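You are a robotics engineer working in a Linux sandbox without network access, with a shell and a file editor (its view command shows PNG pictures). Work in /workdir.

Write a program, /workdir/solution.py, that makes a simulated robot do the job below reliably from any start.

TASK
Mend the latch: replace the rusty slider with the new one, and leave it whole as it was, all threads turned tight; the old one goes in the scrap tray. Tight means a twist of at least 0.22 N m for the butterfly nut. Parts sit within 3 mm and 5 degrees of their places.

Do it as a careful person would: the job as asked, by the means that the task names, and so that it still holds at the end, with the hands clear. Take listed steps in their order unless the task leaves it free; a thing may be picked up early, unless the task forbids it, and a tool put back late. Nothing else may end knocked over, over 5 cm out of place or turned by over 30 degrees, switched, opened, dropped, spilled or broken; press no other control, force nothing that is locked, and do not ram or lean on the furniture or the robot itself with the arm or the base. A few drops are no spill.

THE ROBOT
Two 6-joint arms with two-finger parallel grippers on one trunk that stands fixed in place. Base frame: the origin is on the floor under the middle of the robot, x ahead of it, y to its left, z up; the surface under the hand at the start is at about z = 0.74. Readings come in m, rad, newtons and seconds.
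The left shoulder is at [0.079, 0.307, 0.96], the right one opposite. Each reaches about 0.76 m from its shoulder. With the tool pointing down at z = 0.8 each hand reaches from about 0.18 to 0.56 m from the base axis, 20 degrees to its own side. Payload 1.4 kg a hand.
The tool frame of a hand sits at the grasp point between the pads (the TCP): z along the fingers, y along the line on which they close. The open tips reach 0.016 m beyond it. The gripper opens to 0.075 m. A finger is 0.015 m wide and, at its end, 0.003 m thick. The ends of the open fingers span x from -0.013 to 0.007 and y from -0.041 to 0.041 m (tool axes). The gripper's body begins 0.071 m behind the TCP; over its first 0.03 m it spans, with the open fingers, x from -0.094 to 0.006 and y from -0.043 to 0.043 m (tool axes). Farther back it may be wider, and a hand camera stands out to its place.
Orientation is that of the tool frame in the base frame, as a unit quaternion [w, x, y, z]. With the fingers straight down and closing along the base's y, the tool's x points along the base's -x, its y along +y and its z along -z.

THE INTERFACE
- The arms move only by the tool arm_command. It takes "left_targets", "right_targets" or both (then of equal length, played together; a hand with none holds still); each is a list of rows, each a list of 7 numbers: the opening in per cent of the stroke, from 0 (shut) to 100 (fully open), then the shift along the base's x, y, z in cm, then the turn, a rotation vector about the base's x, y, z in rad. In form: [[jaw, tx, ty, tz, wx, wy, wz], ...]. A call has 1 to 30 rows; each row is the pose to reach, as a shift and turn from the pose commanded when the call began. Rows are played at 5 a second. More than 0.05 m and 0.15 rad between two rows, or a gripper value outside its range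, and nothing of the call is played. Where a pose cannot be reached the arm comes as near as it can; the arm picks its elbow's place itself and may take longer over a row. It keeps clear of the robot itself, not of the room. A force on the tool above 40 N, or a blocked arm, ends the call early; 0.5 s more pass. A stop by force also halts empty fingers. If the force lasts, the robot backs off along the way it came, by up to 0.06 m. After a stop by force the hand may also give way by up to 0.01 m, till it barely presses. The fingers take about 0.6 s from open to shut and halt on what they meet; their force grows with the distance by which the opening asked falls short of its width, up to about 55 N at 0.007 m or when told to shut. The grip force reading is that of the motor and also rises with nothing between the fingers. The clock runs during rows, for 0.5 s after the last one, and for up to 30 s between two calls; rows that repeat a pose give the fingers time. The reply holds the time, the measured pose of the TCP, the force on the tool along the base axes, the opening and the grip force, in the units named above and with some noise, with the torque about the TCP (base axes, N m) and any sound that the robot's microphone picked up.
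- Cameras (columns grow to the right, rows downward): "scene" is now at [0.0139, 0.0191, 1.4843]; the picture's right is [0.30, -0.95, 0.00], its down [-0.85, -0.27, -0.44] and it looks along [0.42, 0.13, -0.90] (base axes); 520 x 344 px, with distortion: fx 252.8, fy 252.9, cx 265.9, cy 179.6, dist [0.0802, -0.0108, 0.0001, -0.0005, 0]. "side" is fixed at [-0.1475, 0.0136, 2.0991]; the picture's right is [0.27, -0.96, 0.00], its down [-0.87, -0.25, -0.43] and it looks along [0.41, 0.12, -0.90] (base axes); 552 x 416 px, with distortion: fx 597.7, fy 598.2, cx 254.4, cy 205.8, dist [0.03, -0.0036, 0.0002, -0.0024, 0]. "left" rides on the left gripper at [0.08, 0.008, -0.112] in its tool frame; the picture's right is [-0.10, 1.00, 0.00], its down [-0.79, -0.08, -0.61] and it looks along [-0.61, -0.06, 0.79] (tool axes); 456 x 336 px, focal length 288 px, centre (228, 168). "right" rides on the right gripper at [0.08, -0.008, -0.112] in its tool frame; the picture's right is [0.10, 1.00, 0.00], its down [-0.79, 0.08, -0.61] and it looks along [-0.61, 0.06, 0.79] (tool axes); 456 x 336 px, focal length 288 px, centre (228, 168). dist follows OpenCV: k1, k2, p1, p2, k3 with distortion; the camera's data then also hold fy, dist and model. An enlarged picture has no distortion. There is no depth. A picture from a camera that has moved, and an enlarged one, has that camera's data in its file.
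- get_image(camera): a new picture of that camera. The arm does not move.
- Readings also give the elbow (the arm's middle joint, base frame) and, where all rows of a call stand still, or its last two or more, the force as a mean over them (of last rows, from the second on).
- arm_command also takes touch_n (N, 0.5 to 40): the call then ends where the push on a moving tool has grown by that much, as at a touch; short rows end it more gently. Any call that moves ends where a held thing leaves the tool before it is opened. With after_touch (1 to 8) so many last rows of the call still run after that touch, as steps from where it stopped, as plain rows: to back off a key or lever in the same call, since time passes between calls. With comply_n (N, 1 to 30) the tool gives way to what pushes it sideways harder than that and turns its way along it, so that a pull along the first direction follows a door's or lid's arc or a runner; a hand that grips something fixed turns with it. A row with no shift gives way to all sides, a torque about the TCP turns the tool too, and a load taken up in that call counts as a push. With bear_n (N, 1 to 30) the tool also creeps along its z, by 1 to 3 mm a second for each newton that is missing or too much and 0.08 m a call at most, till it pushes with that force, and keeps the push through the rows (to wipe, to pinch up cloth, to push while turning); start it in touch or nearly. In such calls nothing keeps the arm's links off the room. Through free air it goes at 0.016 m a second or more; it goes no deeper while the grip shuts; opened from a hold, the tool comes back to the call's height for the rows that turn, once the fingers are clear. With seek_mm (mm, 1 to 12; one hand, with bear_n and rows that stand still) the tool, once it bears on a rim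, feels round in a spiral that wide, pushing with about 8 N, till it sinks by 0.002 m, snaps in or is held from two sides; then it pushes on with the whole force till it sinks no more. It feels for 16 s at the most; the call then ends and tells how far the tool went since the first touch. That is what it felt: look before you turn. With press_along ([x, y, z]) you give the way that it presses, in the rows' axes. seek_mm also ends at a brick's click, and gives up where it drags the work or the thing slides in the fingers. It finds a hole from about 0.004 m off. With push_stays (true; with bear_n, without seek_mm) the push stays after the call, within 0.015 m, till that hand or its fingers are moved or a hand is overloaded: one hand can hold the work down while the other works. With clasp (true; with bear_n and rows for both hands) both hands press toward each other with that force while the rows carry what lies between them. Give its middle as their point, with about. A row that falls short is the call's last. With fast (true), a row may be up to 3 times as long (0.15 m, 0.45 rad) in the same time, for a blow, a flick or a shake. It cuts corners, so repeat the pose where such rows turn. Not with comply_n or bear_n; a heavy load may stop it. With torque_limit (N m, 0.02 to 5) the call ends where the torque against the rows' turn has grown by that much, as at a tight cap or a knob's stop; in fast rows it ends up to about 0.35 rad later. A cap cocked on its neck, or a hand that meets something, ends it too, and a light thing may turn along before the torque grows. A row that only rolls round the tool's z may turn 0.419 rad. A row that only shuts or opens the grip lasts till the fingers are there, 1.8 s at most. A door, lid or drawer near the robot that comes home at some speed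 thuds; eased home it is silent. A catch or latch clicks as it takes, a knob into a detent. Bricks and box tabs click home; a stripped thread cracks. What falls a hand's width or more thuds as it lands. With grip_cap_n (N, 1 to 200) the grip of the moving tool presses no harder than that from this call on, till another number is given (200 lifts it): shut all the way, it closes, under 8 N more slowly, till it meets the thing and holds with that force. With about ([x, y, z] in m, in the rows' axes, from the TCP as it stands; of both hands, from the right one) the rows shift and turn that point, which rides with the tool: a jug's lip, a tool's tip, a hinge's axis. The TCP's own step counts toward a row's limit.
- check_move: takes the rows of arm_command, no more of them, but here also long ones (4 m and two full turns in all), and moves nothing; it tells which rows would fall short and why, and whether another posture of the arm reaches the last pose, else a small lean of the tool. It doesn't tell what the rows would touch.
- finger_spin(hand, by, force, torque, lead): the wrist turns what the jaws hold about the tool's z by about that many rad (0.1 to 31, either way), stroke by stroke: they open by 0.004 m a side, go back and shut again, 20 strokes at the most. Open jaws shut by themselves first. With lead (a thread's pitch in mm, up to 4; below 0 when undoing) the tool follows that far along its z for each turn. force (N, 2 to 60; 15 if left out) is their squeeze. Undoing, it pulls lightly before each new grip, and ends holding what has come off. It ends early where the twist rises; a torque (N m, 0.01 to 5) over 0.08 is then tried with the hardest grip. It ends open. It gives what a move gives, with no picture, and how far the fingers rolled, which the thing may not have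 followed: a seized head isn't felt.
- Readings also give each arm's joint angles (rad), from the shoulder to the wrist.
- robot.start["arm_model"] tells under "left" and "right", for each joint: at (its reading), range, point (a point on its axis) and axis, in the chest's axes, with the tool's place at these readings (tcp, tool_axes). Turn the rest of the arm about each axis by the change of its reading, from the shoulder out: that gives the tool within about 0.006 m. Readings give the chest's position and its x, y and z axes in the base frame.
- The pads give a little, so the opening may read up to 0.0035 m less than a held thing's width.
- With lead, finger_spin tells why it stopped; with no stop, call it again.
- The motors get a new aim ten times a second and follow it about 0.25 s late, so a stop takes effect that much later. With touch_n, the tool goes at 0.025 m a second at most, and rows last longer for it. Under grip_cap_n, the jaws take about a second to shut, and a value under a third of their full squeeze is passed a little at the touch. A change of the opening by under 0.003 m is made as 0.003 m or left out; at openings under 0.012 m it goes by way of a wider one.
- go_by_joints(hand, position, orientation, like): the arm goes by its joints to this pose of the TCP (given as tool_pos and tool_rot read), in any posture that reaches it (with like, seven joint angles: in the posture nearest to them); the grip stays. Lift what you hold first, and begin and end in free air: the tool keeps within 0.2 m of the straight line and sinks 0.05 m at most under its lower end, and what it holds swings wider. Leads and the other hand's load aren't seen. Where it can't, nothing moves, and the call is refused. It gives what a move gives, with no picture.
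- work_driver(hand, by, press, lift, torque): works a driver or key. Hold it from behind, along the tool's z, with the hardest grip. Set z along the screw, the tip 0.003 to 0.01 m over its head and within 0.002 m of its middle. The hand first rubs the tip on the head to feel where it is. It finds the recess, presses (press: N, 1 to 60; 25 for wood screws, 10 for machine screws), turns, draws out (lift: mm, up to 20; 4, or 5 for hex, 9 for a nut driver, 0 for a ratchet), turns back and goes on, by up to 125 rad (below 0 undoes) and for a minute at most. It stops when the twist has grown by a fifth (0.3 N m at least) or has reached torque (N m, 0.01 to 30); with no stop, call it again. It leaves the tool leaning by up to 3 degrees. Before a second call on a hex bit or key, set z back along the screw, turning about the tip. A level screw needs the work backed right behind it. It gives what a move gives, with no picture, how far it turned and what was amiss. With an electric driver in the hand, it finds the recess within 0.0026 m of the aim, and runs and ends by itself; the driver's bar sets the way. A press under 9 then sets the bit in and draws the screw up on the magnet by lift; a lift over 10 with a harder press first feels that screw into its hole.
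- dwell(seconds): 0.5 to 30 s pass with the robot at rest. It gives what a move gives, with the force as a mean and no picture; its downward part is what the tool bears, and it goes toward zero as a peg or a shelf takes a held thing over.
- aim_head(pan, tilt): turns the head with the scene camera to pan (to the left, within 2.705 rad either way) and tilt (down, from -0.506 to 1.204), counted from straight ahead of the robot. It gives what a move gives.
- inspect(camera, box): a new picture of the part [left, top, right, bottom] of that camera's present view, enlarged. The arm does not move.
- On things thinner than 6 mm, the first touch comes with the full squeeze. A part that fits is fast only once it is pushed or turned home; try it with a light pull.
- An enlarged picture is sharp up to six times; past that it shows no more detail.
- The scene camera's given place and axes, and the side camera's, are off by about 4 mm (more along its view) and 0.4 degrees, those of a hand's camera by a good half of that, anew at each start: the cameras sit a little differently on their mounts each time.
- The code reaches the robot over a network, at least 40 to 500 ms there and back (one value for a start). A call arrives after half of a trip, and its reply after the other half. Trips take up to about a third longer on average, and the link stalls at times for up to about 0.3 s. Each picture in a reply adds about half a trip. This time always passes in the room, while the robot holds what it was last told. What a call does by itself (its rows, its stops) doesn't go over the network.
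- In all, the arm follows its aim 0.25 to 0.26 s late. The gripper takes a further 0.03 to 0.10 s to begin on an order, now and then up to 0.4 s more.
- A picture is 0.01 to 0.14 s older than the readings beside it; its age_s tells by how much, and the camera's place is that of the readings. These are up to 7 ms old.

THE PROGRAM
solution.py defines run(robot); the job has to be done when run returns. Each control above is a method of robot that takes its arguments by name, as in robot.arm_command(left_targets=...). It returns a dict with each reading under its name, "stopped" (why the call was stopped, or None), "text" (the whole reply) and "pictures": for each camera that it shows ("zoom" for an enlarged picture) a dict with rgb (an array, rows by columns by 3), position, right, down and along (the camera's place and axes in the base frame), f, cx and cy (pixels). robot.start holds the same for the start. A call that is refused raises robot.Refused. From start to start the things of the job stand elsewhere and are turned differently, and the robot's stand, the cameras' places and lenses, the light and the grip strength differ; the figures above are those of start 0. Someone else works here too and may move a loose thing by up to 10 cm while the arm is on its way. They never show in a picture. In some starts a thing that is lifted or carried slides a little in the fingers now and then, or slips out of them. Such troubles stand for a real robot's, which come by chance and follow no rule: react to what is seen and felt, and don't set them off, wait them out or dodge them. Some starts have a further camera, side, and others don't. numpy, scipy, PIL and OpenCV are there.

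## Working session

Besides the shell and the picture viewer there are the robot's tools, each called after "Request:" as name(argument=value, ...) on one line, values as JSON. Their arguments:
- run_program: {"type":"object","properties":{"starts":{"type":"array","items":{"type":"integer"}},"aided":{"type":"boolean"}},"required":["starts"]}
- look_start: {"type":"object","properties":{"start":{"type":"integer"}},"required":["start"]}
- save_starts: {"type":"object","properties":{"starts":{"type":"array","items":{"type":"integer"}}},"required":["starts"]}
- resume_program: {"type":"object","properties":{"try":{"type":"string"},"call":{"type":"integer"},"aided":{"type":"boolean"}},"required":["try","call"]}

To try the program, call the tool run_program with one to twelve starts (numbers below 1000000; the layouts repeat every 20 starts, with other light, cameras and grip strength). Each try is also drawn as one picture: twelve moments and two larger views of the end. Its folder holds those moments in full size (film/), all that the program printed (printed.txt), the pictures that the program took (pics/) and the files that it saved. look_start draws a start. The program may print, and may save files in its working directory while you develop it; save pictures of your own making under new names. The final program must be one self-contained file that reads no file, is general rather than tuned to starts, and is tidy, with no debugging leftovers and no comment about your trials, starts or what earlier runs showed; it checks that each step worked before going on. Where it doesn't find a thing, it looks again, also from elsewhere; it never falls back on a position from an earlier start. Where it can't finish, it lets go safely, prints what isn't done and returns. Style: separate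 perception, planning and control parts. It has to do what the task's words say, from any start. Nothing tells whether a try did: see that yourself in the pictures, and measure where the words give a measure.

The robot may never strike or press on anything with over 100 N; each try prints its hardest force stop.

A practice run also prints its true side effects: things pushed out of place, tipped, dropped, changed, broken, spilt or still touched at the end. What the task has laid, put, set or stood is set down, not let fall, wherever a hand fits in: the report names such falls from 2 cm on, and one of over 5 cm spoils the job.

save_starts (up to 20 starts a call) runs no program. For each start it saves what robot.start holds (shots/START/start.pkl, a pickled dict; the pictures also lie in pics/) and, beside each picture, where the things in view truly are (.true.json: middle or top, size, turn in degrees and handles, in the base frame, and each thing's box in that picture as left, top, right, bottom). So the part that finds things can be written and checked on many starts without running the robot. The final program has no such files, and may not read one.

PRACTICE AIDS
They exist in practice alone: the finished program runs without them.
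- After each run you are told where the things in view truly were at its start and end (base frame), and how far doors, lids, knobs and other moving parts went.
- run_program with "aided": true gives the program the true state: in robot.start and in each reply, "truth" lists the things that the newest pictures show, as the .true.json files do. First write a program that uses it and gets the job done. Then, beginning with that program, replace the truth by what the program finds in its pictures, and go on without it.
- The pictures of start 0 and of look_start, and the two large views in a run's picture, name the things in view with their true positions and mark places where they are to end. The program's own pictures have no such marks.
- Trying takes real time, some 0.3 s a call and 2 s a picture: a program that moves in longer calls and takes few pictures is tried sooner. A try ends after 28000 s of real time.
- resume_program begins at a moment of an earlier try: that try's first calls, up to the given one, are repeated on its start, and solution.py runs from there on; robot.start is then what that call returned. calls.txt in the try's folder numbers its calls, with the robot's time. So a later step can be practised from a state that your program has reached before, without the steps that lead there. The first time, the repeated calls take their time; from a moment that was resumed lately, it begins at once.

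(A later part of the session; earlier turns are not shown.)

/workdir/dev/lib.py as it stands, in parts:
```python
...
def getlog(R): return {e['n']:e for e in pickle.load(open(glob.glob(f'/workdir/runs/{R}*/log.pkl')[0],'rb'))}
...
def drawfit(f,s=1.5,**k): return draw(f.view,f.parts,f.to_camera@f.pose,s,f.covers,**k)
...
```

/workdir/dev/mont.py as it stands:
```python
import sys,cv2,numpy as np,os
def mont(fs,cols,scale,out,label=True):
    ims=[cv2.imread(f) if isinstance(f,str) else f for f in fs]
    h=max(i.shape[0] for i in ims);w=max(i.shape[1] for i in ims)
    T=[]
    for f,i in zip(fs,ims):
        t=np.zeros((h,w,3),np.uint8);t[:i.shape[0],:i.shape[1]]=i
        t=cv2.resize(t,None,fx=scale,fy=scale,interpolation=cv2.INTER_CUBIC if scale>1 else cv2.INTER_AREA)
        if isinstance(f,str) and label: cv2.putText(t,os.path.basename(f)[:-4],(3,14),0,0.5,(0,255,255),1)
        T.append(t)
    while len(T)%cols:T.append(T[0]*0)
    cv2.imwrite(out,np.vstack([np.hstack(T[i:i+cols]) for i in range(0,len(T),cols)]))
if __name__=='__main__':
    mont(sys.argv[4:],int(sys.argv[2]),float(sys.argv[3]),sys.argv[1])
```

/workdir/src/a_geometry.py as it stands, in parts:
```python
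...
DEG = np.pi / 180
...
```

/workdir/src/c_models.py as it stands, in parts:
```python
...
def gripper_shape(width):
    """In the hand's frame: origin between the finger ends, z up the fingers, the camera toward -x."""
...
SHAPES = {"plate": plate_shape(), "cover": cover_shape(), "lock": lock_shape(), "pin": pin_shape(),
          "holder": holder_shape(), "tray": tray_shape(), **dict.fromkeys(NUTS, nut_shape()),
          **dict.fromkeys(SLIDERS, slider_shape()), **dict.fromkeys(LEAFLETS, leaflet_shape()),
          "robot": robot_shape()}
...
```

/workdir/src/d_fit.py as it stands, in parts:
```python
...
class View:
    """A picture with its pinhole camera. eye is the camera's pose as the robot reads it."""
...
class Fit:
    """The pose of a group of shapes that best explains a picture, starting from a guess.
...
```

```bash
cd /workdir && cat src/d_fit.py src/e_scene.py src/f_handcam.py
```

```text
# ======================================================================================
# Perception 2: pictures, and fitting shapes to the edges in them
# ======================================================================================

class View:
    """A picture with its pinhole camera. eye is the camera's pose as the robot reads it."""

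    BINS = 12

    def __init__(self, picture):
        self.f, self.cx, self.cy = picture["f"], picture["cx"] - 0.5, picture["cy"] - 0.5
        self.rgb = np.ascontiguousarray(picture["rgb"], np.uint8)
        self.dist = np.array(picture.get("dist", np.zeros(5)), float)
        self.lens = np.array([[self.f, 0, self.cx], [0, picture.get("fy", self.f), self.cy], [0, 0, 1]])
        if self.dist.any():
            ideal = np.array([[self.f, 0, self.cx], [0, self.f, self.cy], [0, 0, 1]])
            self.rgb = cv2.undistort(self.rgb, self.lens, self.dist, None, ideal)
        self.height, self.width = self.rgb.shape[:2]
        axes = np.c_[picture["right"], picture["down"], picture["along"]]
        self.eye = pose(picture["position"], Rotation.from_matrix(axes).as_matrix())
        self.blind = np.zeros((self.height, self.width), bool)
        r, g, b = cv2.split(cv2.GaussianBlur(self.rgb.astype(np.float32), (0, 0), 0.7))
        self.colour = cv2.merge([(r + g + b) / 3, 1.3 * (r - g), 0.8 * (g - b)])
        level = cv2.GaussianBlur((r + g + b) / 3, (0, 0), 2.0)[..., None] + 25
        self.du = cv2.Sobel(self.colour, cv2.CV_32F, 1, 0, scale=1 / 8) / level
        self.dv = cv2.Sobel(self.colour, cv2.CV_32F, 0, 1, scale=1 / 8) / level
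        self._closeness = {}

    def pixels(self, points):
        """Pixels of points given in the camera's frame."""
        return points[..., :2] / np.maximum(points[..., 2:], 1e-3) * self.f + (self.cx, self.cy)

    def rays(self, pixels):
        flat = (np.asarray(pixels, float) - (self.cx, self.cy)) / self.f
        return np.concatenate([flat, np.ones_like(flat[..., :1])], axis=-1)

    def shows(self, pixels, border=2):
        u, v = np.rint(pixels).astype(int).T
        inside = (u >= border) & (u < self.width - border) & (v >= border) & (v < self.height - border)
        return inside & ~self.blind[v.clip(0, self.height - 1), u.clip(0, self.width - 1)]

    def box(self, middle, half):
        """A part of the picture, of the picture's shape, that reaches at least half pixels from middle each way."""
        size = np.array([self.width, self.height])
        half = size * np.clip(np.max(half / size), 1 / 12, 1 / 2)
        middle = np.clip(middle, half, size - half)
        return np.rint(np.r_[middle - half, middle + half]).astype(int).tolist()

    def silhouette(self, parts, margin=3):
        """The pixels on or near any of the (shape, pose in the camera)."""
        mask = np.zeros((self.height, self.width), np.uint8)
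        for shape, T in parts:
            for corners in shape.corners:
                pixels = self.pixels(apply(T, corners)).clip(-9999, 9999)
                cv2.fillConvexPoly(mask, cv2.convexHull(np.rint(pixels).astype(np.int32)), 1)
        return cv2.dilate(mask, np.ones((2 * margin + 1,) * 2)) > 0

    @staticmethod
    def clearness(contrast):
        return contrast ** 2 / (contrast ** 2 + 0.025 ** 2)

    def edges_across(self, pixels, normals, reach):
        """Offsets and clearness (0 to 1) of the edges met along each normal, within reach."""
        steps = np.arange(-reach - 0.5, reach + 0.75, 0.5)
        at = (pixels[:, None] + steps[:, None] * normals[:, None]).astype(np.float32)
        du, dv = (cv2.remap(d, at[..., 0], at[..., 1], cv2.INTER_CUBIC) for d in (self.du, self.dv))
        nu, nv = normals[:, 0, None, None], normals[:, 1, None, None]
        across = np.linalg.norm(du * nu + dv * nv, axis=2)
        along = np.linalg.norm(dv * nu - du * nv, axis=2)
        before, here, after = across[:, :-2], across[:, 1:-1], across[:, 2:]
        peak = (here > before) & (here >= after)
        offsets = steps[1:-1] + 0.25 * ((after - before) / np.maximum(2 * here - before - after, 1e-9)).clip(-1, 1)
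        aligned = (here ** 2 / (here ** 2 + along[:, 1:-1] ** 2 + 1e-12)) ** 4
        foremost = here / (cv2.dilate(here, np.ones((1, 11))) + 1e-9)
        return offsets, peak * aligned * self.clearness(here) * np.minimum(1, 2 * foremost) ** 2

    def bins(self, normal_u, normal_v):
        return np.rint(np.arctan2(normal_v, normal_u) * (self.BINS / np.pi)).astype(int) % self.BINS

    def closeness(self, blur):
        """For each edge direction, a map of how near a clear edge of that direction is."""
        if blur not in self._closeness:
            uu, vv, uv = ((a * b).sum(2) for a, b in ((self.du, self.du), (self.dv, self.dv), (self.du, self.dv)))
            angle = 0.5 * np.arctan2(2 * uv, uu - vv)
            contrast = np.sqrt(np.hypot(uu - vv, 2 * uv))
            du, dv = ((contrast * f(angle) * 4000).astype(np.int16) for f in (np.cos, np.sin))
            edge = (cv2.Canny(du, dv, 60, 120, L2gradient=True) > 0) & ~self.blind
            maps = []
            for k in range(self.BINS):
                mine = edge & (np.abs(wrap(angle - k * np.pi / self.BINS, np.pi)) < np.pi / self.BINS)
                away = cv2.distanceTransform((~mine).astype(np.uint8), cv2.DIST_L2, 3).clip(0, 99)
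                maps.append(np.where(self.blind, 0.4, np.exp(-0.5 * (away / blur) ** 2)))
            self._closeness[blur] = np.array(maps, np.float32)
        return self._closeness[blur]


def visible_edges(view, parts, T, covers=(), spacing=2.5, border=2):
    """Edge points and directions (own frame) of a group of (shape, pose) whose pose in the camera is T.

    covers are (shape, pose in the camera) of other things that may be in the way."""
    eye = inv(T)[:3, 3]
    points, tangents = [], []
    for shape, P in parts:
        p, t = shape.edges(apply(inv(P), eye))
        p, t = apply(P, p), t @ P[:3, :3].T
        pixels = view.pixels(apply(T, p))
        length = np.linalg.norm(view.pixels(apply(T, p + t * shape.step * MM)) - pixels, axis=1)
        keep = np.diff(np.floor(np.cumsum(np.minimum(length / spacing, 1))), prepend=0) > 0
        keep &= view.shows(pixels, border) & (apply(T, p)[:, 2] > 0.03)
        points.append(p[keep])
        tangents.append(t[keep])
    points, tangents = np.vstack(points), np.vstack(tangents)
    hidden = np.zeros(len(points), bool)
    for shape, P in parts:
        hidden |= shape.hides(apply(inv(P), eye), apply(inv(P), points))
    for shape, P in covers:
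        hidden |= shape.hides(inv(P)[:3, 3], apply(inv(P) @ T, points), 1.5 * MM)
    return points[~hidden], tangents[~hidden]


def outline_in(view, T, points, tangents):
    """Camera-frame points, their pixels and the normals of their edges in the picture."""
    seen = apply(T, points)
    pixels = view.pixels(seen)
    along = unit(view.pixels(apply(T, points + 1e-4 * tangents)) - pixels)
    return seen, pixels, np.c_[-along[:, 1], along[:, 0]]


def slide_scores(view, pixels, normals, reach, blur):
    """How well an outline meets the picture's edges when slid by up to reach pixels each way."""
    maps = np.pad(view.closeness(blur), ((0, 0), (2 * reach,) * 2, (2 * reach,) * 2), constant_values=0.25)
    corners = np.rint(pixels).astype(int).clip(-reach, (view.width + reach - 1, view.height + reach - 1)) + reach
    total = np.zeros((2 * reach + 1,) * 2, np.float32)
    for k, (u, v) in zip(view.bins(*normals.T), corners):
        total += maps[k, v:v + 2 * reach + 1, u:u + 2 * reach + 1]
    return total / max(len(corners), 1)


class Fit:
    """The pose of a group of shapes that best explains a picture, starting from a guess.

    eye and guess are poses in one frame. spread holds how far the guess may be off: three shifts,
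    and three turns about pivot, along that frame's axes. quality is the share of the count edge points
    that meet an edge of the picture, and weakest that share for the direction of edges that fares worst."""

    def __init__(self, view, eye, parts, guess, spread, pivot=None, covers=()):
        self.view, self.parts, self.guess = view, parts, guess
        self.to_camera = inv(eye)
        self.pivot = shift(*(guess[:3, 3] if pivot is None else pivot))
        self.spread = np.asarray(spread, float)
        self.covers = [(shape, self.to_camera @ P) for shape, P in covers]
        self.step, self.quality, self.weakest, self.count = np.zeros(6), 0.0, 0.0, 0
        self._solve()
        self.pose = self._moved(self.step)

    def _moved(self, step):
        return nudged(self.pivot, step) @ inv(self.pivot) @ self.guess

    def _edges(self, step, spacing=2.5):
        return visible_edges(self.view, self.parts, self.to_camera @ self._moved(step), self.covers, spacing)

    def _outline(self, step, edges):
        """Pixels and normals of the edges, and how fast they move along the normals with the step."""
        T = self._moved(step)
        seen, pixels, normals = outline_in(self.view, self.to_camera @ T, *edges)
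        way = np.c_[normals, -(normals * seen[:, :2]).sum(1) / seen[:, 2]] * self.view.f / seen[:, 2:]
        way = way @ self.to_camera[:3, :3]
        lever = apply(T, edges[0]) - self.pivot[:3, 3] - step[:3]
        return pixels, normals, np.c_[way, np.cross(lever, way)]

    def _starts(self):
        """The likeliest rough steps, found by sliding the outline over the picture at several turns."""
        edges = self._edges(self.step, 5.0)
        if len(edges[0]) < 8:
            return []
        pixels, normals, rates = self._outline(self.step, edges)
        firmness = np.diag(len(pixels) * 4 / self.spread ** 2)
        per_pixel = np.linalg.solve(rates.T @ rates + firmness / 20, rates.T @ normals)
        slid = np.linalg.lstsq(normals, rates, rcond=1e-3)[0]
        reach = int(np.clip(2.8 * np.linalg.norm(slid * self.spread, axis=1).max(), 5, 90))
        wander = np.linalg.inv((slid * self.spread ** 2) @ slid.T + np.eye(2))
        grid = np.stack(np.meshgrid(*[np.arange(-reach, reach + 1)] * 2), axis=-1)
        cost = 0.006 * ((grid @ wander) * grid).sum(-1)
        warp = np.sqrt(np.mean((rates - normals @ slid) ** 2, axis=0)) * self.spread
        found = []
        for turn in np.linspace(-2.5, 2.5, 2 * min(int(warp[5] / 1.4 + 0.5), 8) + 3)[1:-1]:
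            step = np.r_[np.zeros(5), turn * self.spread[5]]
            moved, turned, _ = self._outline(step, edges)
            scores = slide_scores(self.view, moved, turned, reach, 2.5) - cost - 0.006 * turn ** 2
            peaks = np.argwhere(scores >= cv2.dilate(scores, np.ones((7, 7))))
            found += [(scores[v, u], step + per_pixel @ grid[v, u]) for v, u in peaks]
        found.sort(key=lambda item: -item[0])
        return [step for score, step in found[:4] if score > 0.85 * found[0][0]]

    def _refine(self, step):
        for widths in ((4, 3, 3, 2), (2, 1.5, 1.5, 1.2), (1, 1, 1)):
            edges = self._edges(step)
            if len(edges[0]) < 8:
                return step, 0.0, 0.0, 0
            for width in widths:
                pixels, normals, rates = self._outline(step, edges)
                offsets, clearness = self.view.edges_across(pixels, normals, round(2.5 * width) + 1)
                pull = clearness * np.exp(-0.5 * (offsets / width) ** 2)
                offset = offsets[np.arange(len(pull)), pull.argmax(1)]
                weight = pull.max(1) ** 2 / (pull.sum(1) + 0.05)
                normal = rates.T @ (rates * weight[:, None]) / 9 + np.diag(self.spread ** -2)
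                step = step + np.linalg.solve(normal, rates.T @ (weight * offset) / 9 - step / self.spread ** 2)
        met = np.linalg.solve(normals.T @ normals + 0.1 * np.eye(2), normals.T @ (normals * weight[:, None]))
        return step, float(weight.mean()), float(np.linalg.eigvals(met).real.min()), len(weight)

    def _solve(self):
        tries = [self._refine(step) for step in self._starts()]
        if tries:
            self.step, self.quality, self.weakest, self.count = max(
                tries, key=lambda t: t[1] - 0.002 * np.sum((t[0] / self.spread) ** 2))


# ======================================================================================
# Perception 3: where the things are
# ======================================================================================

class Scene:
    """The things that are not in a hand: each lies free, or sits in a carrier and moves with it."""

    def __init__(self):
        self.places = {name: ("plate", seat) for name, seat in SEATS.items() if name != "new slider"}
        self.put("robot", shift(z=TABLE))
        self.ground = None  # a mask of the chart: where the table is clear of unknown things

    def put(self, name, T, carrier=None):
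        self.places[name] = (carrier, T)

    def take(self, name):
        self.places.pop(name, None)

    def carrier(self, name):
        return self.places.get(name, (None,))[0]

    def root(self, name):
        return self.carrier(name) or name

    def knows(self, name):
        return self.root(name) in self.places

    def pose(self, name):
        carrier, T = self.places[name]
        return self.pose(carrier) @ T if carrier else T

    def group(self, name):
        """A thing and all that sits in it, as (shape, pose in that thing's frame)."""
        return [(SHAPES[name], np.eye(4))] + [(SHAPES[part], T) for part, (carrier, T) in self.places.items()
                                              if carrier == name]

    def others(self, *names):
        """All but the named things and what sits in them, as (shape, pose)."""
        return [(SHAPES[name], self.pose(name)) for name in self.places
                if self.knows(name) and name not in names and self.root(name) not in names]

    def measure(self, name, view, eye, spread, covers=()):
        """Where a picture shows a part in its carrier's frame (spread is meant there); None if it is not to be seen."""
        carrier, place = self.places[name]
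        back = inv(self.pose(carrier))
        covers = [(shape, back @ T) for shape, T in [*covers, *self.others(name)]]
        fit = Fit(view, back @ eye, self.group(name), place, spread, covers=covers)
        return fit.pose if fit.quality > 0.3 and fit.weakest > 0.2 else None


class Chart(View):
    """Views from one point, merged into one that looks straight down: rows run along x, columns along y."""

    GRAIN = 2 * MM
    XS, YS = np.arange(0.10, 1.20, GRAIN), np.arange(-0.60, 1.10, GRAIN)

    def __init__(self, views):
        ground = np.stack(np.meshgrid(self.XS, self.YS, TABLE, indexing="ij"), -1)[:, :, 0]
        rgb, seen = np.zeros(ground.shape, np.uint8), np.zeros(ground.shape[:2], bool)
        for view in views:
            pixels = view.pixels(apply(inv(view.eye), ground)).astype(np.float32)
            inside = view.shows(pixels.reshape(-1, 2)).reshape(seen.shape)
            rgb[inside] = cv2.remap(view.rgb, pixels, None, cv2.INTER_LINEAR)[inside]
            seen |= inside
        x, y, z = views[0].eye[:3, 3]
        super().__init__({"rgb": rgb, "f": (z - TABLE) / self.GRAIN, "position": (x, y, z),
                          "cx": (y - self.YS[0]) / self.GRAIN + 0.5, "cy": (x - self.XS[0]) / self.GRAIN + 0.5,
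                          "right": (0, 1, 0), "down": (1, 0, 0), "along": (0, 0, -1)})
        self.blind = ~seen | self.covered_by([(SHAPES["robot"], shift(z=TABLE))])
        self.bare = self._bare_table()
        self.table = cv2.fillConvexPoly(np.zeros_like(self.bare), cv2.convexHull(cv2.findNonZero(self.bare)), 1)

    def _bare_table(self):
        """The large patches that have the commonest hue of the space before the robot."""
        r, g, b = cv2.split(np.log(cv2.GaussianBlur(self.rgb.astype(np.float32), (0, 0), 1.0) + 4))
        hue = np.dstack([r - g, 0.7 * (g - b)])
        before = np.outer(np.abs(self.XS - 0.43) < 0.13, np.abs(self.YS - 0.2) < 0.5) & ~self.blind
        samples = hue[before][::41]
        common = samples[(np.linalg.norm(samples[:, None] - samples, axis=2) < 0.05).sum(1).argmax()]
        self.hue = hue - common
        alike = (np.linalg.norm(self.hue, axis=2) < 0.11).astype(np.uint8)
        _, labels, stats, _ = cv2.connectedComponentsWithStats(cv2.medianBlur(alike, 5))
        patches = [k for k in np.unique(labels[before]) if k and stats[k, cv2.CC_STAT_AREA] > 2000]
        if not patches:
            raise Trouble("the table is not to be seen")
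        return np.isin(labels, patches).astype(np.uint8)

    @classmethod
    def depths(cls, mask):
        """How far each pixel lies inside a mask."""
        return cv2.distanceTransform(np.pad(mask, 1), cv2.DIST_L2, 5)[1:-1, 1:-1] * cls.GRAIN

    @classmethod
    def at(cls, image, x, y):
        rows, columns = np.rint((x - cls.XS[0]) / cls.GRAIN), np.rint((y - cls.YS[0]) / cls.GRAIN)
        return image[rows.astype(int).clip(0, len(cls.XS) - 1), columns.astype(int).clip(0, len(cls.YS) - 1)]

    def covered_by(self, things, margin=3):
        return self.silhouette([(shape, inv(self.eye) @ T) for shape, T in things], margin) & ~self.blind

    def ground(self, known):
        """The part of the table that is bare but for the known things."""
        return self.table & (self.bare | self.covered_by(known, 5))

    def redness(self, T):
        """How much redder than the table a slider at this pose is."""
        x, y, _ = apply(T, np.outer(np.linspace(-30, 90, 25), (MM, 0, 0))).T
        return np.median(self.at(self.hue, x, y)[:, 0])

    def _scores(self, maps, parts, xs, ys, yaw):
        """How well both the lengthwise and the crosswise edges of a group are met, at each place."""
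        points, tangents = visible_edges(self, parts, inv(self.eye) @ shift(xs.mean(), ys.mean(), TABLE) @ spin(yaw))
        met = ([], [])
        for i in np.linspace(0, len(points) - 1, 80).astype(int):
            x, y, z = apply(spin(yaw), points[i]) + UP * TABLE - self.eye[:3, 3]
            down, right = (xs[:, None] + x) / -z, (ys + y) / -z
            dx, dy, dz = apply(spin(yaw), tangents[i])
            if abs(dz) > 0.1:
                dx, dy = np.float32(dx + down * dz), np.float32(dy + right * dz)
            rows = np.rint(down * self.f + self.cy).astype(int).clip(0, self.height - 1)
            columns = np.rint(right * self.f + self.cx).astype(int).clip(0, self.width - 1)
            met[int(abs(tangents[i, 1]) < 0.7)].append(maps.take((self.bins(-dx, dy) * self.height + rows) * self.width + columns))
        return np.sqrt(np.mean(met[0], axis=0) * np.mean(met[1], axis=0))

    def candidates(self, parts, known, count):
        """The poses on the table, beside the known things, at which a group's outline best meets the edges."""
        shape = parts[0][0]
        step = max(4 * MM, shape.radius / 30)
        xs, ys = np.arange(0.16, 0.86, step), np.arange(-0.46, 0.82, step)
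        unknown = ~self.covered_by(known)
        maps = self.closeness(0.45 * step / self.GRAIN) * unknown
        possible = self.at(self.depths(self.table & unknown), xs[:, None], ys) > 0.5 * shape.points[:, :2].max(0).min()
        found = []
        for yaw in np.linspace(-np.pi, np.pi, 4 * int(0.57 * shape.radius / step + 4), endpoint=False):
            score = self._scores(maps, parts, xs, ys, yaw) * possible
            peaks = np.argwhere((score >= cv2.dilate(score, np.ones((9, 9)))) & (score > 0.7 * score.max()))
            found += [(score[i, j], xs[i], ys[j], yaw) for i, j in peaks]
        kept = []
        for _, x, y, yaw in sorted(found, reverse=True)[:60 * count]:
            if all(np.hypot(x - a, y - b) > 20 * MM or abs(wrap(yaw - c, np.pi)) > 15 * DEG for a, b, c in kept):
                kept.append((x, y, yaw))
        return [shift(x, y, TABLE) @ spin(yaw) for x, y, yaw in kept[:count]]


class Lookout:
    """Finds and measures things with a camera that overlooks the table."""

    POSTS = (("scene", 0.35, 1.05), ("side", None, None), ("scene", -0.05, 1.2), ("scene", 0.7, 0.9))
    LIKELY, SURE = 0.42, 0.53  # qualities of a fit

    def __init__(self, robot, scene):
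        self.robot, self.scene = robot, scene
        self.posts = [post for post in self.POSTS if post[0] in robot.start["pictures"]]
        self.post = self.wide = self.chart = None

    def go_to(self, post):
        camera, pan, tilt = post
        if post != self.post and pan is not None:
            self.robot.aim_head(pan=pan, tilt=tilt)
        self.post, self.wide = post, View(self.robot.get_image(camera=camera)["pictures"][camera])

    def zoom(self, point, radius):
        wide, seen = self.wide, apply(inv(self.wide.eye), point)
        middle = cv2.projectPoints(seen[None], np.zeros(3), np.zeros(3), wide.lens, wide.dist)[0].ravel()
        box = wide.box(middle, radius * wide.f / seen[2])
        return View(self.robot.inspect(camera=self.post[0], box=box)["pictures"]["zoom"])

    def examine(self, name, guess):
        """Look closely for a thing near a guessed pose on the table, either way round: the fit's quality, and the pose."""
        if name in SLIDERS and (self.chart.redness(guess) > 0) != (name == "rusty slider"):
            return 0.0, guess
        view = self.zoom(guess[:3, 3] + UP * SHAPES[name].points[:, 2].mean(), SHAPES[name].radius + 10 * MM)
        spread = [6 * MM, 6 * MM, 6 * MM, 0.5 * DEG, 0.5 * DEG, 2 * DEG]
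        fit = max((Fit(view, view.eye, self.scene.group(name), guess @ spin(turn), spread, covers=self.scene.others(name))
                   for turn in (0, np.pi)), key=lambda f: f.quality)
        eye, ray = view.eye[:3, 3], fit.pose[:3, 3] - view.eye[:3, 3]
        return fit.quality, shift(*(eye + ray * (TABLE - eye[2]) / ray[2])) @ spin(yaw_of(fit.pose))

    def find(self, name):
        best = self.LIKELY
        for guess in self.chart.candidates(self.scene.group(name), self.scene.others(name), 4):
            quality, T = self.examine(name, guess)
            if quality > best:
                best = quality
                self.scene.put(name, T)
            if best > self.SURE:
                break
        return self.scene.knows(name)

    def survey(self, names):
        """Find these things anew, from one post after another; returns those that were not found."""
        for name in names:
            self.scene.take(name)
        for post in self.posts:
            self.go_to(post)
            self.chart = Chart([self.wide] + [self.zoom((x, y, TABLE), 0.2) for x in (0.58, 0.32) for y in (-0.18, 0.58, 0.2)])
            names = [name for name in names if not self.find(name)]
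            if post == self.posts[0]:
                self.scene.ground = self.chart.ground(self.scene.others())
            if not names:
                break
        return names


class HandCamera:
    """Tells where a hand truly is beside a thing, and how a thing sits in its fingers."""

    def __init__(self, robot, side, read):
        self.robot, self.side = robot, side
        self.first = View(robot.start["pictures"][side])
        self.given = self.mount = inv(read) @ self.first.eye  # its pose on the hand, as told and as measured

    def view(self, points=None):
        """A new picture; with points (hand's frame), enlarged around them."""
        if points is None:
            return View(self.robot.get_image(camera=self.side)["pictures"][self.side])
        pixels = self.first.pixels(apply(inv(self.mount), points))
        box = self.first.box((pixels.min(0) + pixels.max(0)) / 2, np.ptp(pixels, axis=0) / 2 + 18)
        return View(self.robot.inspect(camera=self.side, box=box)["pictures"]["zoom"])

    def reading(self, view):
        """The hand's pose as the motors read it when the picture was taken."""
        return view.eye @ inv(self.given)

    def calibrate(self, width):
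        """Measure on the fingers how the camera sits."""
        fingers = gripper_shape(width)
        fingers.solids = []
        view = self.view(fingers.points[fingers.points[:, 2] < 26 * MM])
        fit = Fit(view, self.given, [(fingers, np.eye(4))], np.eye(4), [3 * MM] * 3 + [0.12 * DEG] * 3)
        if fit.quality > 0.5:
            self.mount = inv(fit.pose) @ self.given
        return fit.quality > 0.5

    def locate(self, view, hand, parts, place, doubt, covers):
        """The hand's true pose, from the parts of a thing at a place; None if they are not there."""
        spread = np.array([4 * MM] * 3 + [1 * DEG, 1 * DEG, 1.3 * DEG]) * doubt
        fit = Fit(view, hand @ self.mount, parts, place, spread, hand[:3, 3], covers)
        sound = fit.count > 60 and fit.quality > 0.3 and fit.weakest > 0.22 and np.abs(fit.step / spread).max() < 4
        return place @ inv(fit.pose) @ hand if sound else None

    def in_fingers(self, name, hold, width):
        """The pose of a held thing in the hand's frame, near the one expected; None if it is not there."""
        view = self.view(apply(hold, SHAPES[name].points) if name in PEGS else None)
        for doubt in (1, 4):
            spread = [2 * MM * doubt, 0.7 * MM, 2 * MM * doubt, 1 * DEG, 2.5 * DEG * doubt, 1 * DEG]
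            fit = Fit(view, self.mount, [(SHAPES[name], np.eye(4))], hold, spread, UP * 6 * MM, [(gripper_shape(width), np.eye(4))])
            if fit.quality > 0.33:
                return fit.pose
        return None
```

```bash
cd /workdir && cat dev/x_base.py dev/x_log.py dev/lib.py dev/plan_t.py dev/build.py dev/tr.sh dev/show.py
```

```text
import pickle,time
np.set_printoptions(precision=1,suppress=True,linewidth=200)
def fmt(T): return f'{T[:3,3]*1000} {rotvec(T)/DEG}'
class Spy:
    def __init__(s,r): s.r=r; s.start=r.start; s.Refused=r.Refused; s.n=0; s.last=r.start; s.log=[]; s.truth={t['name']:t for t in r.start.get('truth',[])}; s.t=0
    def __getattr__(s,k):
        def f(**kw):
            s.n+=1; s.last=x=getattr(s.r,k)(**kw); s.t=x.get('time',s.t)
            ex=[l for l in x['text'].split('\n') if not l.startswith(('time','left_','right_','chest','head','left joints','right joints','taken','stops so far')) and 'times; it has' not in l]
            if ex: s.__dict__.get('say',print)('   !!',k,ex)
            for p in (x.get('pictures') or {}).values():
                s.log.append(dict(n=s.n,pic=p,kw=kw,truth=x.get('truth'))); s.truth.update({t['name']:t for t in x.get('truth') or []})
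            return x
        return f
    def save(s): pickle.dump(s.log,open('log.pkl','wb'))
TN={'plate':('latch plate',0),'holder':('lock holder',90),'new slider':('slider',0),'rusty slider':('rusty slider',0),'tray':('scrap tray',90),'first leaflet':('latch leaflet',90),'second leaflet':('radio leaflet',90),'lock':('cylinder lock',0),'pin':('stop pin',0),'cover':('latch cover',0)}
def truepose(truth,name):
    n,d=TN[name]; t=truth.get(n)
    if t: return pose((*t['centre'][:2],t['foot_top_z'][0]),(0,0,(t['yaw']+d)*DEG))


import sys,traceback
OUT=open('trace.txt','w'); JOB=[]; FIX=[]
def say(*a):
    r=JOB[0]; print(r.n,'%.0fs'%r.t,*a,file=OUT,flush=True)
def v3(v,k=1000,d=1): return '['+' '.join(f'{x*k:.{d}f}' for x in v)+']'
def g6(g): return v3(g[:3])+v3(g[3:],1/DEG)
def hook(cls,name,after=None,before=None):
    f=getattr(cls,name)
    def g(s,*a,**k):
        b=before(s,*a,**k) if before else None
        r=f(s,*a,**k)
        if after: after(s,r,b,*a,**k)
        return r
    setattr(cls,name,g)
def gname(g): return f"w{g.width*1000:.0f}/{yaw_of(g.pose)/DEG:.0f}/{rotvec(spin(-yaw_of(g.pose))@g.pose)[1]/DEG:.0f}"
def sname(shape): return next((n for n,s in SHAPES.items() if s is shape),None)
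def _fit(s,r,b,view,eye,parts,guess,spread,pivot=None,covers=()):
    who=sys._getframe(2).f_code.co_name
    if who not in('examine','<genexpr>'): say('  fit',who,sname(parts[0][0]),'q%.2f w%.2f n%d'%(s.quality,s.weakest,s.count),g6(s.step))
    JOB[0].log[-1].setdefault('fits',[]).append(dict(who=who,eye=eye,parts=[(sname(a),T) for a,T in parts],guess=guess,spread=spread,pivot=pivot,covers=[(sname(a),T) for a,T in covers],pose=s.pose,width={k:JOB[0].w.get(k) for k in('left','right')}))
hook(Fit,'__init__',_fit)
hook(Lookout,'examine',lambda s,r,b,n,g:say(' examine',n,'%.2f'%r[0],v3(r[1][:3,3],1000,0),v3(rotvec(r[1]),1/DEG,0)))
def _note(s,r,b,*a): JOB[0].w[s.side]=s.width
hook(Arm,'note',_note)
def _gl(s,r,b,*T,**k): say('   ',sys._getframe(2).f_code.co_name,'z%.0f'%((T[-1][2,3]-TABLE)*1000),'off',g6(gap(T[-1],s.pose)),'F',v3(s.force,1,0),'w%.1f'%(s.width*1000),s.sounds)
hook(Arm,'glide',_gl)
def _mv(s,r,b,T,*a):
    who=sys._getframe(2).f_code.co_name
    if who=='turn_nut': say('    nut yaw %.1f'%(yaw_of(s.pose)/DEG),'off',g6(gap(T,s.pose)),'F',v3(s.force,1,0),'M %.2f'%s.torque[2],'w%.1f'%(s.width*1000),s.sounds)
hook(Arm,'move',_mv)
hook(Arm,'correct',lambda s,r,b,T:FIX.append(dict(n=JOB[0].n,side=s.side,read=s.read,true=T,loaded=bool(s.efforts),name=sys._getframe(2).f_locals.get('name'))))
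def tr(*ns): return [(n,t['centre'],t['yaw'],t['tilt']) for n in ns for t in [JOB[0].truth.get(TN.get(n,[0])[0])] if t]
hook(Job,'move',lambda s,r,b,n,*a:say('MOVED',tr(n)),lambda s,n,side,g,sp:say('MOVE',n,side,gname(g),sp.carrier,v3(sp.place[:3,3],1000,0),'%.0f'%(yaw_of(sp.place)/DEG)))
hook(Hand,'travel',lambda s,r,b,T:say('  travel',s.arm.side,v3(T[:3,3],1000,0),'off',g6(gap(T,s.arm.pose)),'trim',g6(s.arm.trim)))
for _n in('seat_slider','tighten','survey','free_hands'): hook(Job,_n,None,lambda s,*a,_n=_n:say(_n.upper(),*a))
def _tr(s,*a): Exception.__init__(s,*a); say('TROUBLE',*a)
Trouble.__init__=_tr
_run=run
def run(robot):
    robot=Spy(robot); robot.w={}; JOB.append(robot); robot.say=say; t=time.time()
    try: _run(robot)
    finally: robot.save(); pickle.dump(FIX,open('fix.pkl','wb')); print('real %.0fs'%(time.time()-t))
import sys,glob,json,pickle,time
for f in sorted(glob.glob('/workdir/src/*.py')): exec(compile(open(f).read(),f,'exec'))
exec(open('/workdir/dev/x_base.py').read())
from rect import load
from mont import mont
def getlog(R): return {e['n']:e for e in pickle.load(open(glob.glob(f'/workdir/runs/{R}*/log.pkl')[0],'rb'))}
def match(view,T,pts,tan,sig):
    seen,pix,nrm=outline_in(view,T,pts,tan)
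    off,cl=view.edges_across(pix,nrm,max(2,round(2.5*sig)))
    w=cl*np.exp(-.5*(off/sig)**2)
    k=w.argmax(1);i=np.arange(len(k))
    r=off[i,k];wt=w[i,k]**2/(w.sum(1)+0.05)
    n3=np.c_[nrm,-(nrm*seen[:,:2]).sum(1)/seen[:,2]]*view.f/seen[:,2:]
    return r,wt,n3,seen
def draw(view,parts,T,s=2,covers=(),im=None,gamma=1):
    if im is None:
        im=cv2.resize(view.rgb[...,::-1],None,fx=s,fy=s,interpolation=cv2.INTER_CUBIC);im=(255*(im/255.)**gamma).astype('u1')
    pts,tan=visible_edges(view,parts,T,covers)
    if len(pts)==0: return im
    r,wt,_,_=match(view,T,pts,tan,1)
    for (u,v),w in zip(view.pixels(apply(T,pts)),wt):
        cv2.circle(im,(int((u+.5)*s),int((v+.5)*s)),1 if s>1.2 else 0,(0,255,0) if w>.3 else (255,0,255),-1)
    return im
def drawfit(f,s=1.5,**k): return draw(f.view,f.parts,f.to_camera@f.pose,s,f.covers,**k)
def layout(s):
    truth={t['name']:t for f in glob.glob(f'/workdir/shots/{s%20}/pics/*.true.json') for t in json.load(open(f))['things']}
    P={n:truepose(truth,n) for n in ('plate','holder','new slider','tray',*LEAFLETS)}
    if P['holder'] is None: P['holder']=shift(*(P['second leaflet'][:3,3]-(.219,-.57,0)))
    if P['second leaflet'] is None: P['second leaflet']=shift(.219,-.57)@P['holder']@spin(np.pi)
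    if P['first leaflet'] is None: P['first leaflet']=shift(.19,-.1)@P['holder']
    if P['tray'] is None: t=truth['scrap']; P['tray']=pose((*t['top'][:2],.74),(0,0,(t['yaw']+90)*DEG))
    return P
class Fake:
    "serves the head pictures of a logged survey"
    def __init__(s,R,first=0):
        s.L=[e for e in getlog(R).values() if e['kw'].get('camera')=='scene' and e['n']>=first]; s.start={'pictures':{'scene':0}}; s.n=0
        k=[i for i,e in enumerate(s.L) if 'box' not in e['kw']]+[len(s.L)]; s.L=s.L[k[0]:k[1]]
    def aim_head(s,**k): pass
    def get_image(s,camera): return {'pictures':{'scene':s.L[0]['pic']}}
    def inspect(s,camera,box):
        e=min(s.L[1:],key=lambda e:np.abs(np.array(e['kw']['box'])-box).sum()); b=e['kw']['box']
        if np.abs(np.array(b)-box).max()<.15*(b[3]-b[1]): return {'pictures':{'zoom':e['pic']}}
        w=View(s.L[0]['pic']); k=w.width/(box[2]-box[0]); p=dict(e['pic']); p.update(f=w.f*k,cx=(w.cx-box[0])*k,cy=(w.cy-box[1])*k)
        g=np.stack(np.meshgrid(np.arange(w.width),np.arange(w.height)),-1); r=View(p).rays(g); im=np.zeros((w.height,w.width,3),'u1')
        for v in sorted((View(e['pic']) for e in s.L),key=lambda v:v.f):
            px=v.pixels(r).astype('f4'); m=v.shows(px.reshape(-1,2)).reshape(im.shape[:2]); im[m]=cv2.remap(v.rgb,px,None,cv2.INTER_CUBIC)[m]
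        p['rgb']=im; return {'pictures':{'zoom':p}}
from lib import *
st=pickle.load(open('/workdir/shots/0/start.pkl','rb'))
chains={s:Chain(st['arm_model'][s],frame(st['chest position'],st['chest axes'])) for s in('left','right')}
def mkscene(P):
    sc=Scene()
    for n,T in P.items(): sc.put(n,T)
    h=P['second leaflet'][:3,3]-(.219,-.57,0)
    sc.ground=np.outer(Chart.XS>max(.2,h[0]-.24),(Chart.YS<h[1]+.24)&(Chart.YS>h[1]-.94)).astype('u1')
    return sc
def gname(g): return f"w{g.width*1000:.0f}/{yaw_of(g.pose)/DEG:.0f}/{rotvec(spin(-yaw_of(g.pose))@g.pose)[1]/DEG:.0f}"
def sim(P):
    sc=mkscene(P); pl=Planner(sc,chains); out=[]; at={s:c.parked for s,c in chains.items()}
    def go(side,T,op,load=None,hold=None):
        o='left' if side=='right' else 'right'
        if not np.allclose(at[o],chains[o].parked): Space(sc.others()).route(chains[o],at[o],chains[o].parked,.04); at[o]=chains[o].parked
        Space(sc.others()).route(chains[side],at[side],T,op,load,hold); at[side]=T
    for name,car in (('lock','holder'),('pin','holder'),('rusty slider','tray'),('new slider','plate'),('pin','plate'),(NUTS[0],0),(NUTS[1],0),('lock','plate')):
        try:
            if not car: s,g,c=pl.choose_grip(name); out.append(f'nut:{s[0]}{gname(g)}={c:.1f}'); continue
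            for k in range(5):
                if sc.carrier(name)==car: break
                s,g,sp=pl.next_move(name,pl.goals(name,car))
                A=pl.poses(name,Spot(*sc.places[name])); B=pl.poses(name,sp)
                if not (name in PEGS and car=='plate'): out.append(f"{name[:3]}:{s[0]}{gname(g)}"+('' if sp.carrier else '>(%.0f,%.0f,%.0f)'%(*sp.place[:2,3]*100,yaw_of(sp.place)/DEG))+'r%.2f'%min(chains[s].room(np.vstack([A,B])@g.pose)))
                go(s,shift(z=HOVER)@A[0]@g.pose,g.opening); sc.take(name); at[s]=A[-1]@g.pose
                go(s,B[-1]@g.pose,g.width,name,inv(g.pose)); sc.put(name,sp.place,sp.carrier); at[s]=shift(z=HOVER)@B[0]@g.pose
        except Trouble as t:
            out.append(f'!!{name}:{str(t)[:12]}'); sp=pl.goals(name,car)[0]; sc.put(name,sp.place,car)
    return out
if __name__=='__main__':
    print(chains['left'].knuckle,chains['left'].wrist,chains['left'].limits/DEG,chains['left'].base*1000)
    for s in map(int,sys.argv[1:]):
        t=time.time(); print(s,*sim(layout(s)),'%.0fs'%(time.time()-t),flush=True)
import sys,glob
fs=sorted(glob.glob('/workdir/src/*.py'))+[f'/workdir/dev/{a}.py' for a in sys.argv[1:]]
open('/workdir/solution.py','w').write(''.join(open(f).read() for f in fs))
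compile(open('/workdir/solution.py').read(),'solution.py','exec')
#!/bin/bash
# tr.sh RUN from to : trace lines by call number
awk -v a=$2 -v b=$3 '$1>=a && $1<=b' /workdir/runs/$1*/trace.txt | sed 's/  */ /g; s/ [0-9]*s / /; s/-0\.0/0/g; s/\b0\.0/0/g; s/\b0\././g' | cut -c1-${4:-150}
import sys,pickle,glob,cv2,numpy as np
from mont import mont
R=sys.argv[1]
L=pickle.load(open(glob.glob(f'/workdir/runs/{R}*/log.pkl')[0],'rb'))
ns=list(map(int,sys.argv[4:]));ims=[]
for e in L:
    if e['n'] in ns:
        im=e['pic']['rgb'][...,::-1].copy();cv2.putText(im,str(e['n']),(3,14),0,.5,(0,255,255));ims.append(im)
mont(ims,int(sys.argv[2]),float(sys.argv[3]),'/workdir/v/a.png')
```

```bash
cd /workdir && dev/tr.sh 021_start48 150 215 130
```

```text
150 fit locate plate q0.58 w0.47 n493 [-1.1 2.5 .8][.4 1.3 .5]
151 settle z40 off [-.1 .3 .4][-.1 -.2 -.2] F [-3 -0 -3] w6.6 
152 fit in_fingers rusty slider q0.66 w0.43 n300 [-.2 .1 .3][-.1 .1 -.1]
153 fit locate plate q0.46 w0.44 n474 [-.6 -.7 .9][.1 .3 .2]
154 settle z36 off [.9 .2 .1][0 -.1 0] F [1 0 -4] w6.6 
156 enter_slider z26 off [.3 -.5 1.8][-.1 -.1 -.1] F [-2 -1 -3] w6.6 
157 slide z28 off [-.1 2.5 -1.1][.5 -.2 -.2] F [-1 0 0] w6.6 
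158 slide z28 off [.4 2.0 -.8][.4 -.3 -.4] F [1 1 1] w6.6 
161 MOVED [('new slider', [.441, .285, .786], -76.0, 1)]
161 SEAT_SLIDER
162 travel left [432 333 816] off [.2 .1 -6.0][.2 .7 .2] trim [.9 -.8 1.5][0 -.1 -.1]
163 fit locate plate q0.62 w0.52 n1045 [-.7 1.1 1.6][.1 .3 -.2]
164 settle z56 off [-.3 -1.2 -.7][0 .3 -.2] F [1 0 -2] w25.8 
165 fit locate plate q0.57 w0.49 n946 [.2 -.5 -.1][.1 0 -.1]
165 fit measure rusty slider q0.57 w0.39 n358 [.9 0 0][0 0 0]
166 grasp z28 off [-.5 -.5 .6][-.2 .1 .2] F [-5 0 0] w25.8 
168 slide z28 off [-.9 2.2 -.3][.3 .2 0] F [-1 1 1] w6.6 
169 slide z28 off [-1.8 2.3 -.3][.4 .2 0] F [-4 0 1] w6.6 
170 fit locate plate q0.62 w0.58 n626 [-1.5 -1.8 .2][.2 0 -.1]
171 slide z28 off [.6 1.4 -.1][.1 0 .2] F [2 -0 0] w6.6 
172 slide z28 off [.3 1.3 -.3][0 -.1 .2] F [1 1 1] w6.6 
176 fit locate plate q0.64 w0.63 n1155 [.2 .8 .6][-.2 0 .3]
176 fit measure rusty slider q0.65 w0.61 n246 [-5.4 .1 0][0 0 0]
177 travel left [447 272 816] off [-.4 -1.3 -7.3][.1 .6 .3] trim [1.0 -.2 1.9][0 -.2 0]
178 fit locate plate q0.63 w0.58 n1149 [-.2 1.0 -.2][-.1 .1 .1]
179 settle z56 off [-1.4 -.2 -1.2][-.1 0 .1] F [-1 0 -1] w25.8 
180 fit locate plate q0.62 w0.59 n1061 [.4 -1.1 -.2][.1 -.1 -.1]
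180 fit measure rusty slider q0.62 w0.54 n241 [4.9 0 0][0 0 0]
181 grasp z28 off [1.0 -.2 1.6][0 0 .1] F [0 0 -0] w25.8 
182 settle z28 off [-.1 .2 .1][-.1 .1 -.1] F [-1 -0 1] w25.8 
184 fit locate plate q0.63 w0.58 n633 [-.3 -.2 -.1][.2 -.1 0]
185 slide z28 off [.3 1.3 -.2][.2 -.1 .1] F [-0 0 0] w6.6 
186 slide z28 off [-.9 .7 -.2][.2 0 .1] F [-2 -0 -0] w6.6 
190 fit locate plate q0.64 w0.63 n1158 [.1 -.2 .3][-.1 .2 0]
190 fit measure rusty slider q0.64 w0.62 n246 [-5.6 .1 0][0 0 0]
191 travel left [447 272 816] off [-1.4 -1.3 -6.0][.1 .7 .4] trim [1.8 -.2 2.4][.1 -.3 0]
192 fit locate plate q0.63 w0.61 n1159 [.2 1.8 -.1][-.1 0 .2]
193 settle z56 off [.2 -.4 .8][0 .1 .1] F [-2 -1 0] w25.8 
194 fit locate plate q0.61 w0.58 n1083 [.2 -.7 -.4][0 -.1 -.1]
194 fit measure rusty slider q0.60 w0.51 n242 [4.9 0 0][0 0 0]
195 grasp z28 off [.9 0 .1][0 -.2 .2] F [-0 0 -1] w25.8 
197 fit locate plate q0.62 w0.57 n638 [.2 -.8 .2][.2 -.1 -.1]
198 slide z28 off [-.5 1.4 -.5][.3 0 .1] F [-0 1 1] w6.6 
199 slide z28 off [-.5 2.0 -.3][.3 -.1 .1] F [2 -0 1] w6.6 
200 slide z28 off [-1.4 1.5 -.6][.3 .1 -.1] F [-3 0 -0] w6.6 
204 fit locate plate q0.65 w0.64 n1174 [-.8 .3 .1][-.1 .2 0]
204 fit measure rusty slider q0.64 w0.61 n249 [-4.4 .1 0][0 0 0]
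204 TROUBLE the new slider does not come to its place
204 FREE_HANDS
206 travel left [98 517 990] off [.1 1.5 .5][.6 -.1 .6] trim [1.7 0 2.0][.1 -.3 0]
206 SURVEY
214 examine plate .63 [469 188 740] [0 0 -76]
215 examine tray .57 [475 -212 740] [-0 -0 -175]
```

```bash
cd /workdir && for s in 40 42 46 48 50 54; do echo == $s; grep -E "MOVE |TROUBLE|!!" runs/021_start$s/trace.txt | grep -v heard | cut -c1-140; done
```

```text
== 40
21 20s MOVE lock left w24/0/0 holder [26 0 5] 120
83 242s MOVE pin left w15/0/0 holder [-26 0 21] 0
123 373s MOVE rusty slider left w6/90/0 None [320 570 740] 50
142 440s MOVE rusty slider left w6/-90/-20 tray [-5 0 4] 180
153 477s    !! arm_command ['stopped in row 1 (left hand): the force on the tool passed its limit at 40 N (the readings are from after the s
153 477s TROUBLE the left arm stopped: stopped in row 1 (left hand): the force on the tool passed its limit at 40 N (the readings are from a
172 490s MOVE rusty slider left w6/-90/-20 tray [5 0 4] 0
183 559s    !! arm_command ['stopped in row 1 (left hand): the force on the tool passed its limit at 40 N (the readings are from after the s
183 559s TROUBLE the left arm stopped: stopped in row 1 (left hand): the force on the tool passed its limit at 40 N (the readings are from a
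186 564s    !! arm_command ['stopped in row 1 (left hand): the force on the tool passed its limit at 40 N (the readings are from after the s
186 564s TROUBLE the left arm stopped: stopped in row 1 (left hand): the force on the tool passed its limit at 40 N (the readings are from a
205 577s MOVE rusty slider left w6/-90/-20 tray [-5 0 4] 180
227 684s MOVE new slider right w6/90/0 None [400 -15 740] -30
247 751s MOVE new slider left w6/90/0 plate [20 0 18] 0
290 885s MOVE pin left w15/0/0 plate [-28 0 6] 0
361 1077s MOVE lock left w24/0/0 plate [40 0 10] 0
== 42
22 15s MOVE holder left w60/0/0 None [453 424 740] -0
37 63s MOVE lock left w24/0/0 holder [26 0 5] 75
68 142s MOVE pin left w15/0/0 holder [-26 0 21] 0
98 221s MOVE rusty slider left w6/90/0 None [260 -30 740] 100
117 282s MOVE rusty slider right w6/-90/10 tray [5 0 4] 0
138 343s MOVE new slider left w6/90/-30 plate [20 0 18] 0
187 476s MOVE pin left w15/0/0 plate [-28 0 6] 0
256 624s MOVE lock left w24/0/0 plate [40 0 10] 0
== 46
21 17s MOVE lock left w24/0/-30 holder [26 0 5] 0
54 138s MOVE pin left w15/15/10 holder [-26 0 21] -105
85 234s MOVE rusty slider left w6/90/-10 None [340 -60 740] -90
105 302s MOVE rusty slider right w6/90/0 tray [5 0 4] 0
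125 364s MOVE new slider right w6/90/0 None [440 -60 740] -40
143 416s MOVE new slider left w6/90/-10 plate [20 0 18] 0
194 572s MOVE pin left w15/15/10 plate [-28 0 6] 0
264 753s MOVE lock left w24/0/-30 plate [40 0 10] 0
277 800s TROUBLE the lock does not come out
292 809s MOVE lock left w24/0/-30 plate [40 0 10] 0
== 48
21 17s MOVE lock left w24/0/-30 holder [26 0 5] 0
50 119s MOVE pin left w15/150/10 holder [-26 0 21] 120
78 199s MOVE rusty slider left w6/90/0 None [340 -30 740] -90
96 260s MOVE rusty slider right w6/90/-10 tray [-5 0 4] 180
118 328s MOVE new slider right w30/180/-15 None [380 -15 740] -70
137 385s MOVE new slider left w6/90/0 plate [20 0 18] 0
204 560s TROUBLE the new slider does not come to its place
231 622s MOVE pin left w15/150/10 plate [-28 0 6] 0
306 813s MOVE lock left w24/0/-30 plate [40 0 10] 0
320 861s TROUBLE the lock does not come out
335 870s MOVE lock left w24/-0/-30 plate [40 0 10] 0
== 50
21 18s MOVE lock left w24/0/0 holder [26 0 5] 0
49 112s MOVE pin left w15/0/0 holder [-26 0 21] 0
73 179s MOVE rusty slider left w6/90/0 None [280 675 740] 50
92 241s MOVE rusty slider left w6/90/-20 tray [5 0 4] 0
110 290s MOVE new slider right w30/180/-15 None [320 15 740] -140
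133 364s MOVE new slider left w6/90/-20 None [320 15 740] -140
153 425s MOVE new slider left w6/90/-20 None [320 15 740] -140
170 469s MOVE new slider left w6/90/-20 None [320 15 740] -140
189 520s MOVE new slider left w6/90/-20 None [320 15 740] -140
209 574s MOVE new slider left w6/90/-20 None [320 15 740] -140
228 624s TROUBLE the new slider gets no nearer to its place
247 638s MOVE new slider left w6/90/-10 plate [20 0 18] 0
322 854s MOVE pin left w15/0/0 plate [-28 0 6] 0
391 1013s MOVE lock left w24/0/0 plate [40 0 10] 0
== 54
21 15s MOVE holder left w60/0/0 None [386 568 740] -0
37 68s MOVE lock left w24/0/0 holder [26 0 5] 105
86 198s MOVE pin left w15/15/0 holder [-26 0 21] 0
115 275s MOVE rusty slider left w6/90/10 tray [-5 1 4] 172
135 333s MOVE new slider left w6/-90/20 None [380 15 740] -50
151 378s MOVE new slider left w6/90/0 plate [20 0 18] 0
189 469s MOVE pin left w15/15/0 plate [-28 0 6] 0
263 624s MOVE lock left w24/0/0 plate [40 0 10] 0
```

```bash
cd /workdir && cat > dev/refit.py <<'E'
from lib import *
def shp(n,f,side='left'): return SHAPES[n] if n else gripper_shape(f['width'][side])
def refit(e,k=-1,**kw):
    f=dict(e['fits'][k]); f.update(kw); side=e['kw']['camera']
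    return Fit(View(e['pic']),f['eye'],[(shp(n,f,side),T) for n,T in f['parts']],f['guess'],f['spread'],f['pivot'],[(shp(n,f,side),T) for n,T in f['covers']])
if __name__=='__main__':
    L=getlog(sys.argv[1]); ims=[]
    for n in sys.argv[4:]:
        n,*k=map(int,n.split(':')); F=refit(L[n],*k); print(n,'q%.2f w%.2f'%(F.quality,F.weakest),F.step[:3]*1000,F.step[3:]/DEG); ims.append(drawfit(F,float(sys.argv[3])))
    mont(ims,int(sys.argv[2]),1,'/workdir/v/a.png')
E
cd dev && python3 refit.py 021_start48 2 1.8 176 180
```

```text
176 q0.65 w0.61 [-5.4  0.1  0. ] [-0. -0.  0.]
180 q0.62 w0.54 [ 4.9  0.  -0. ] [0. 0. 0.]
```

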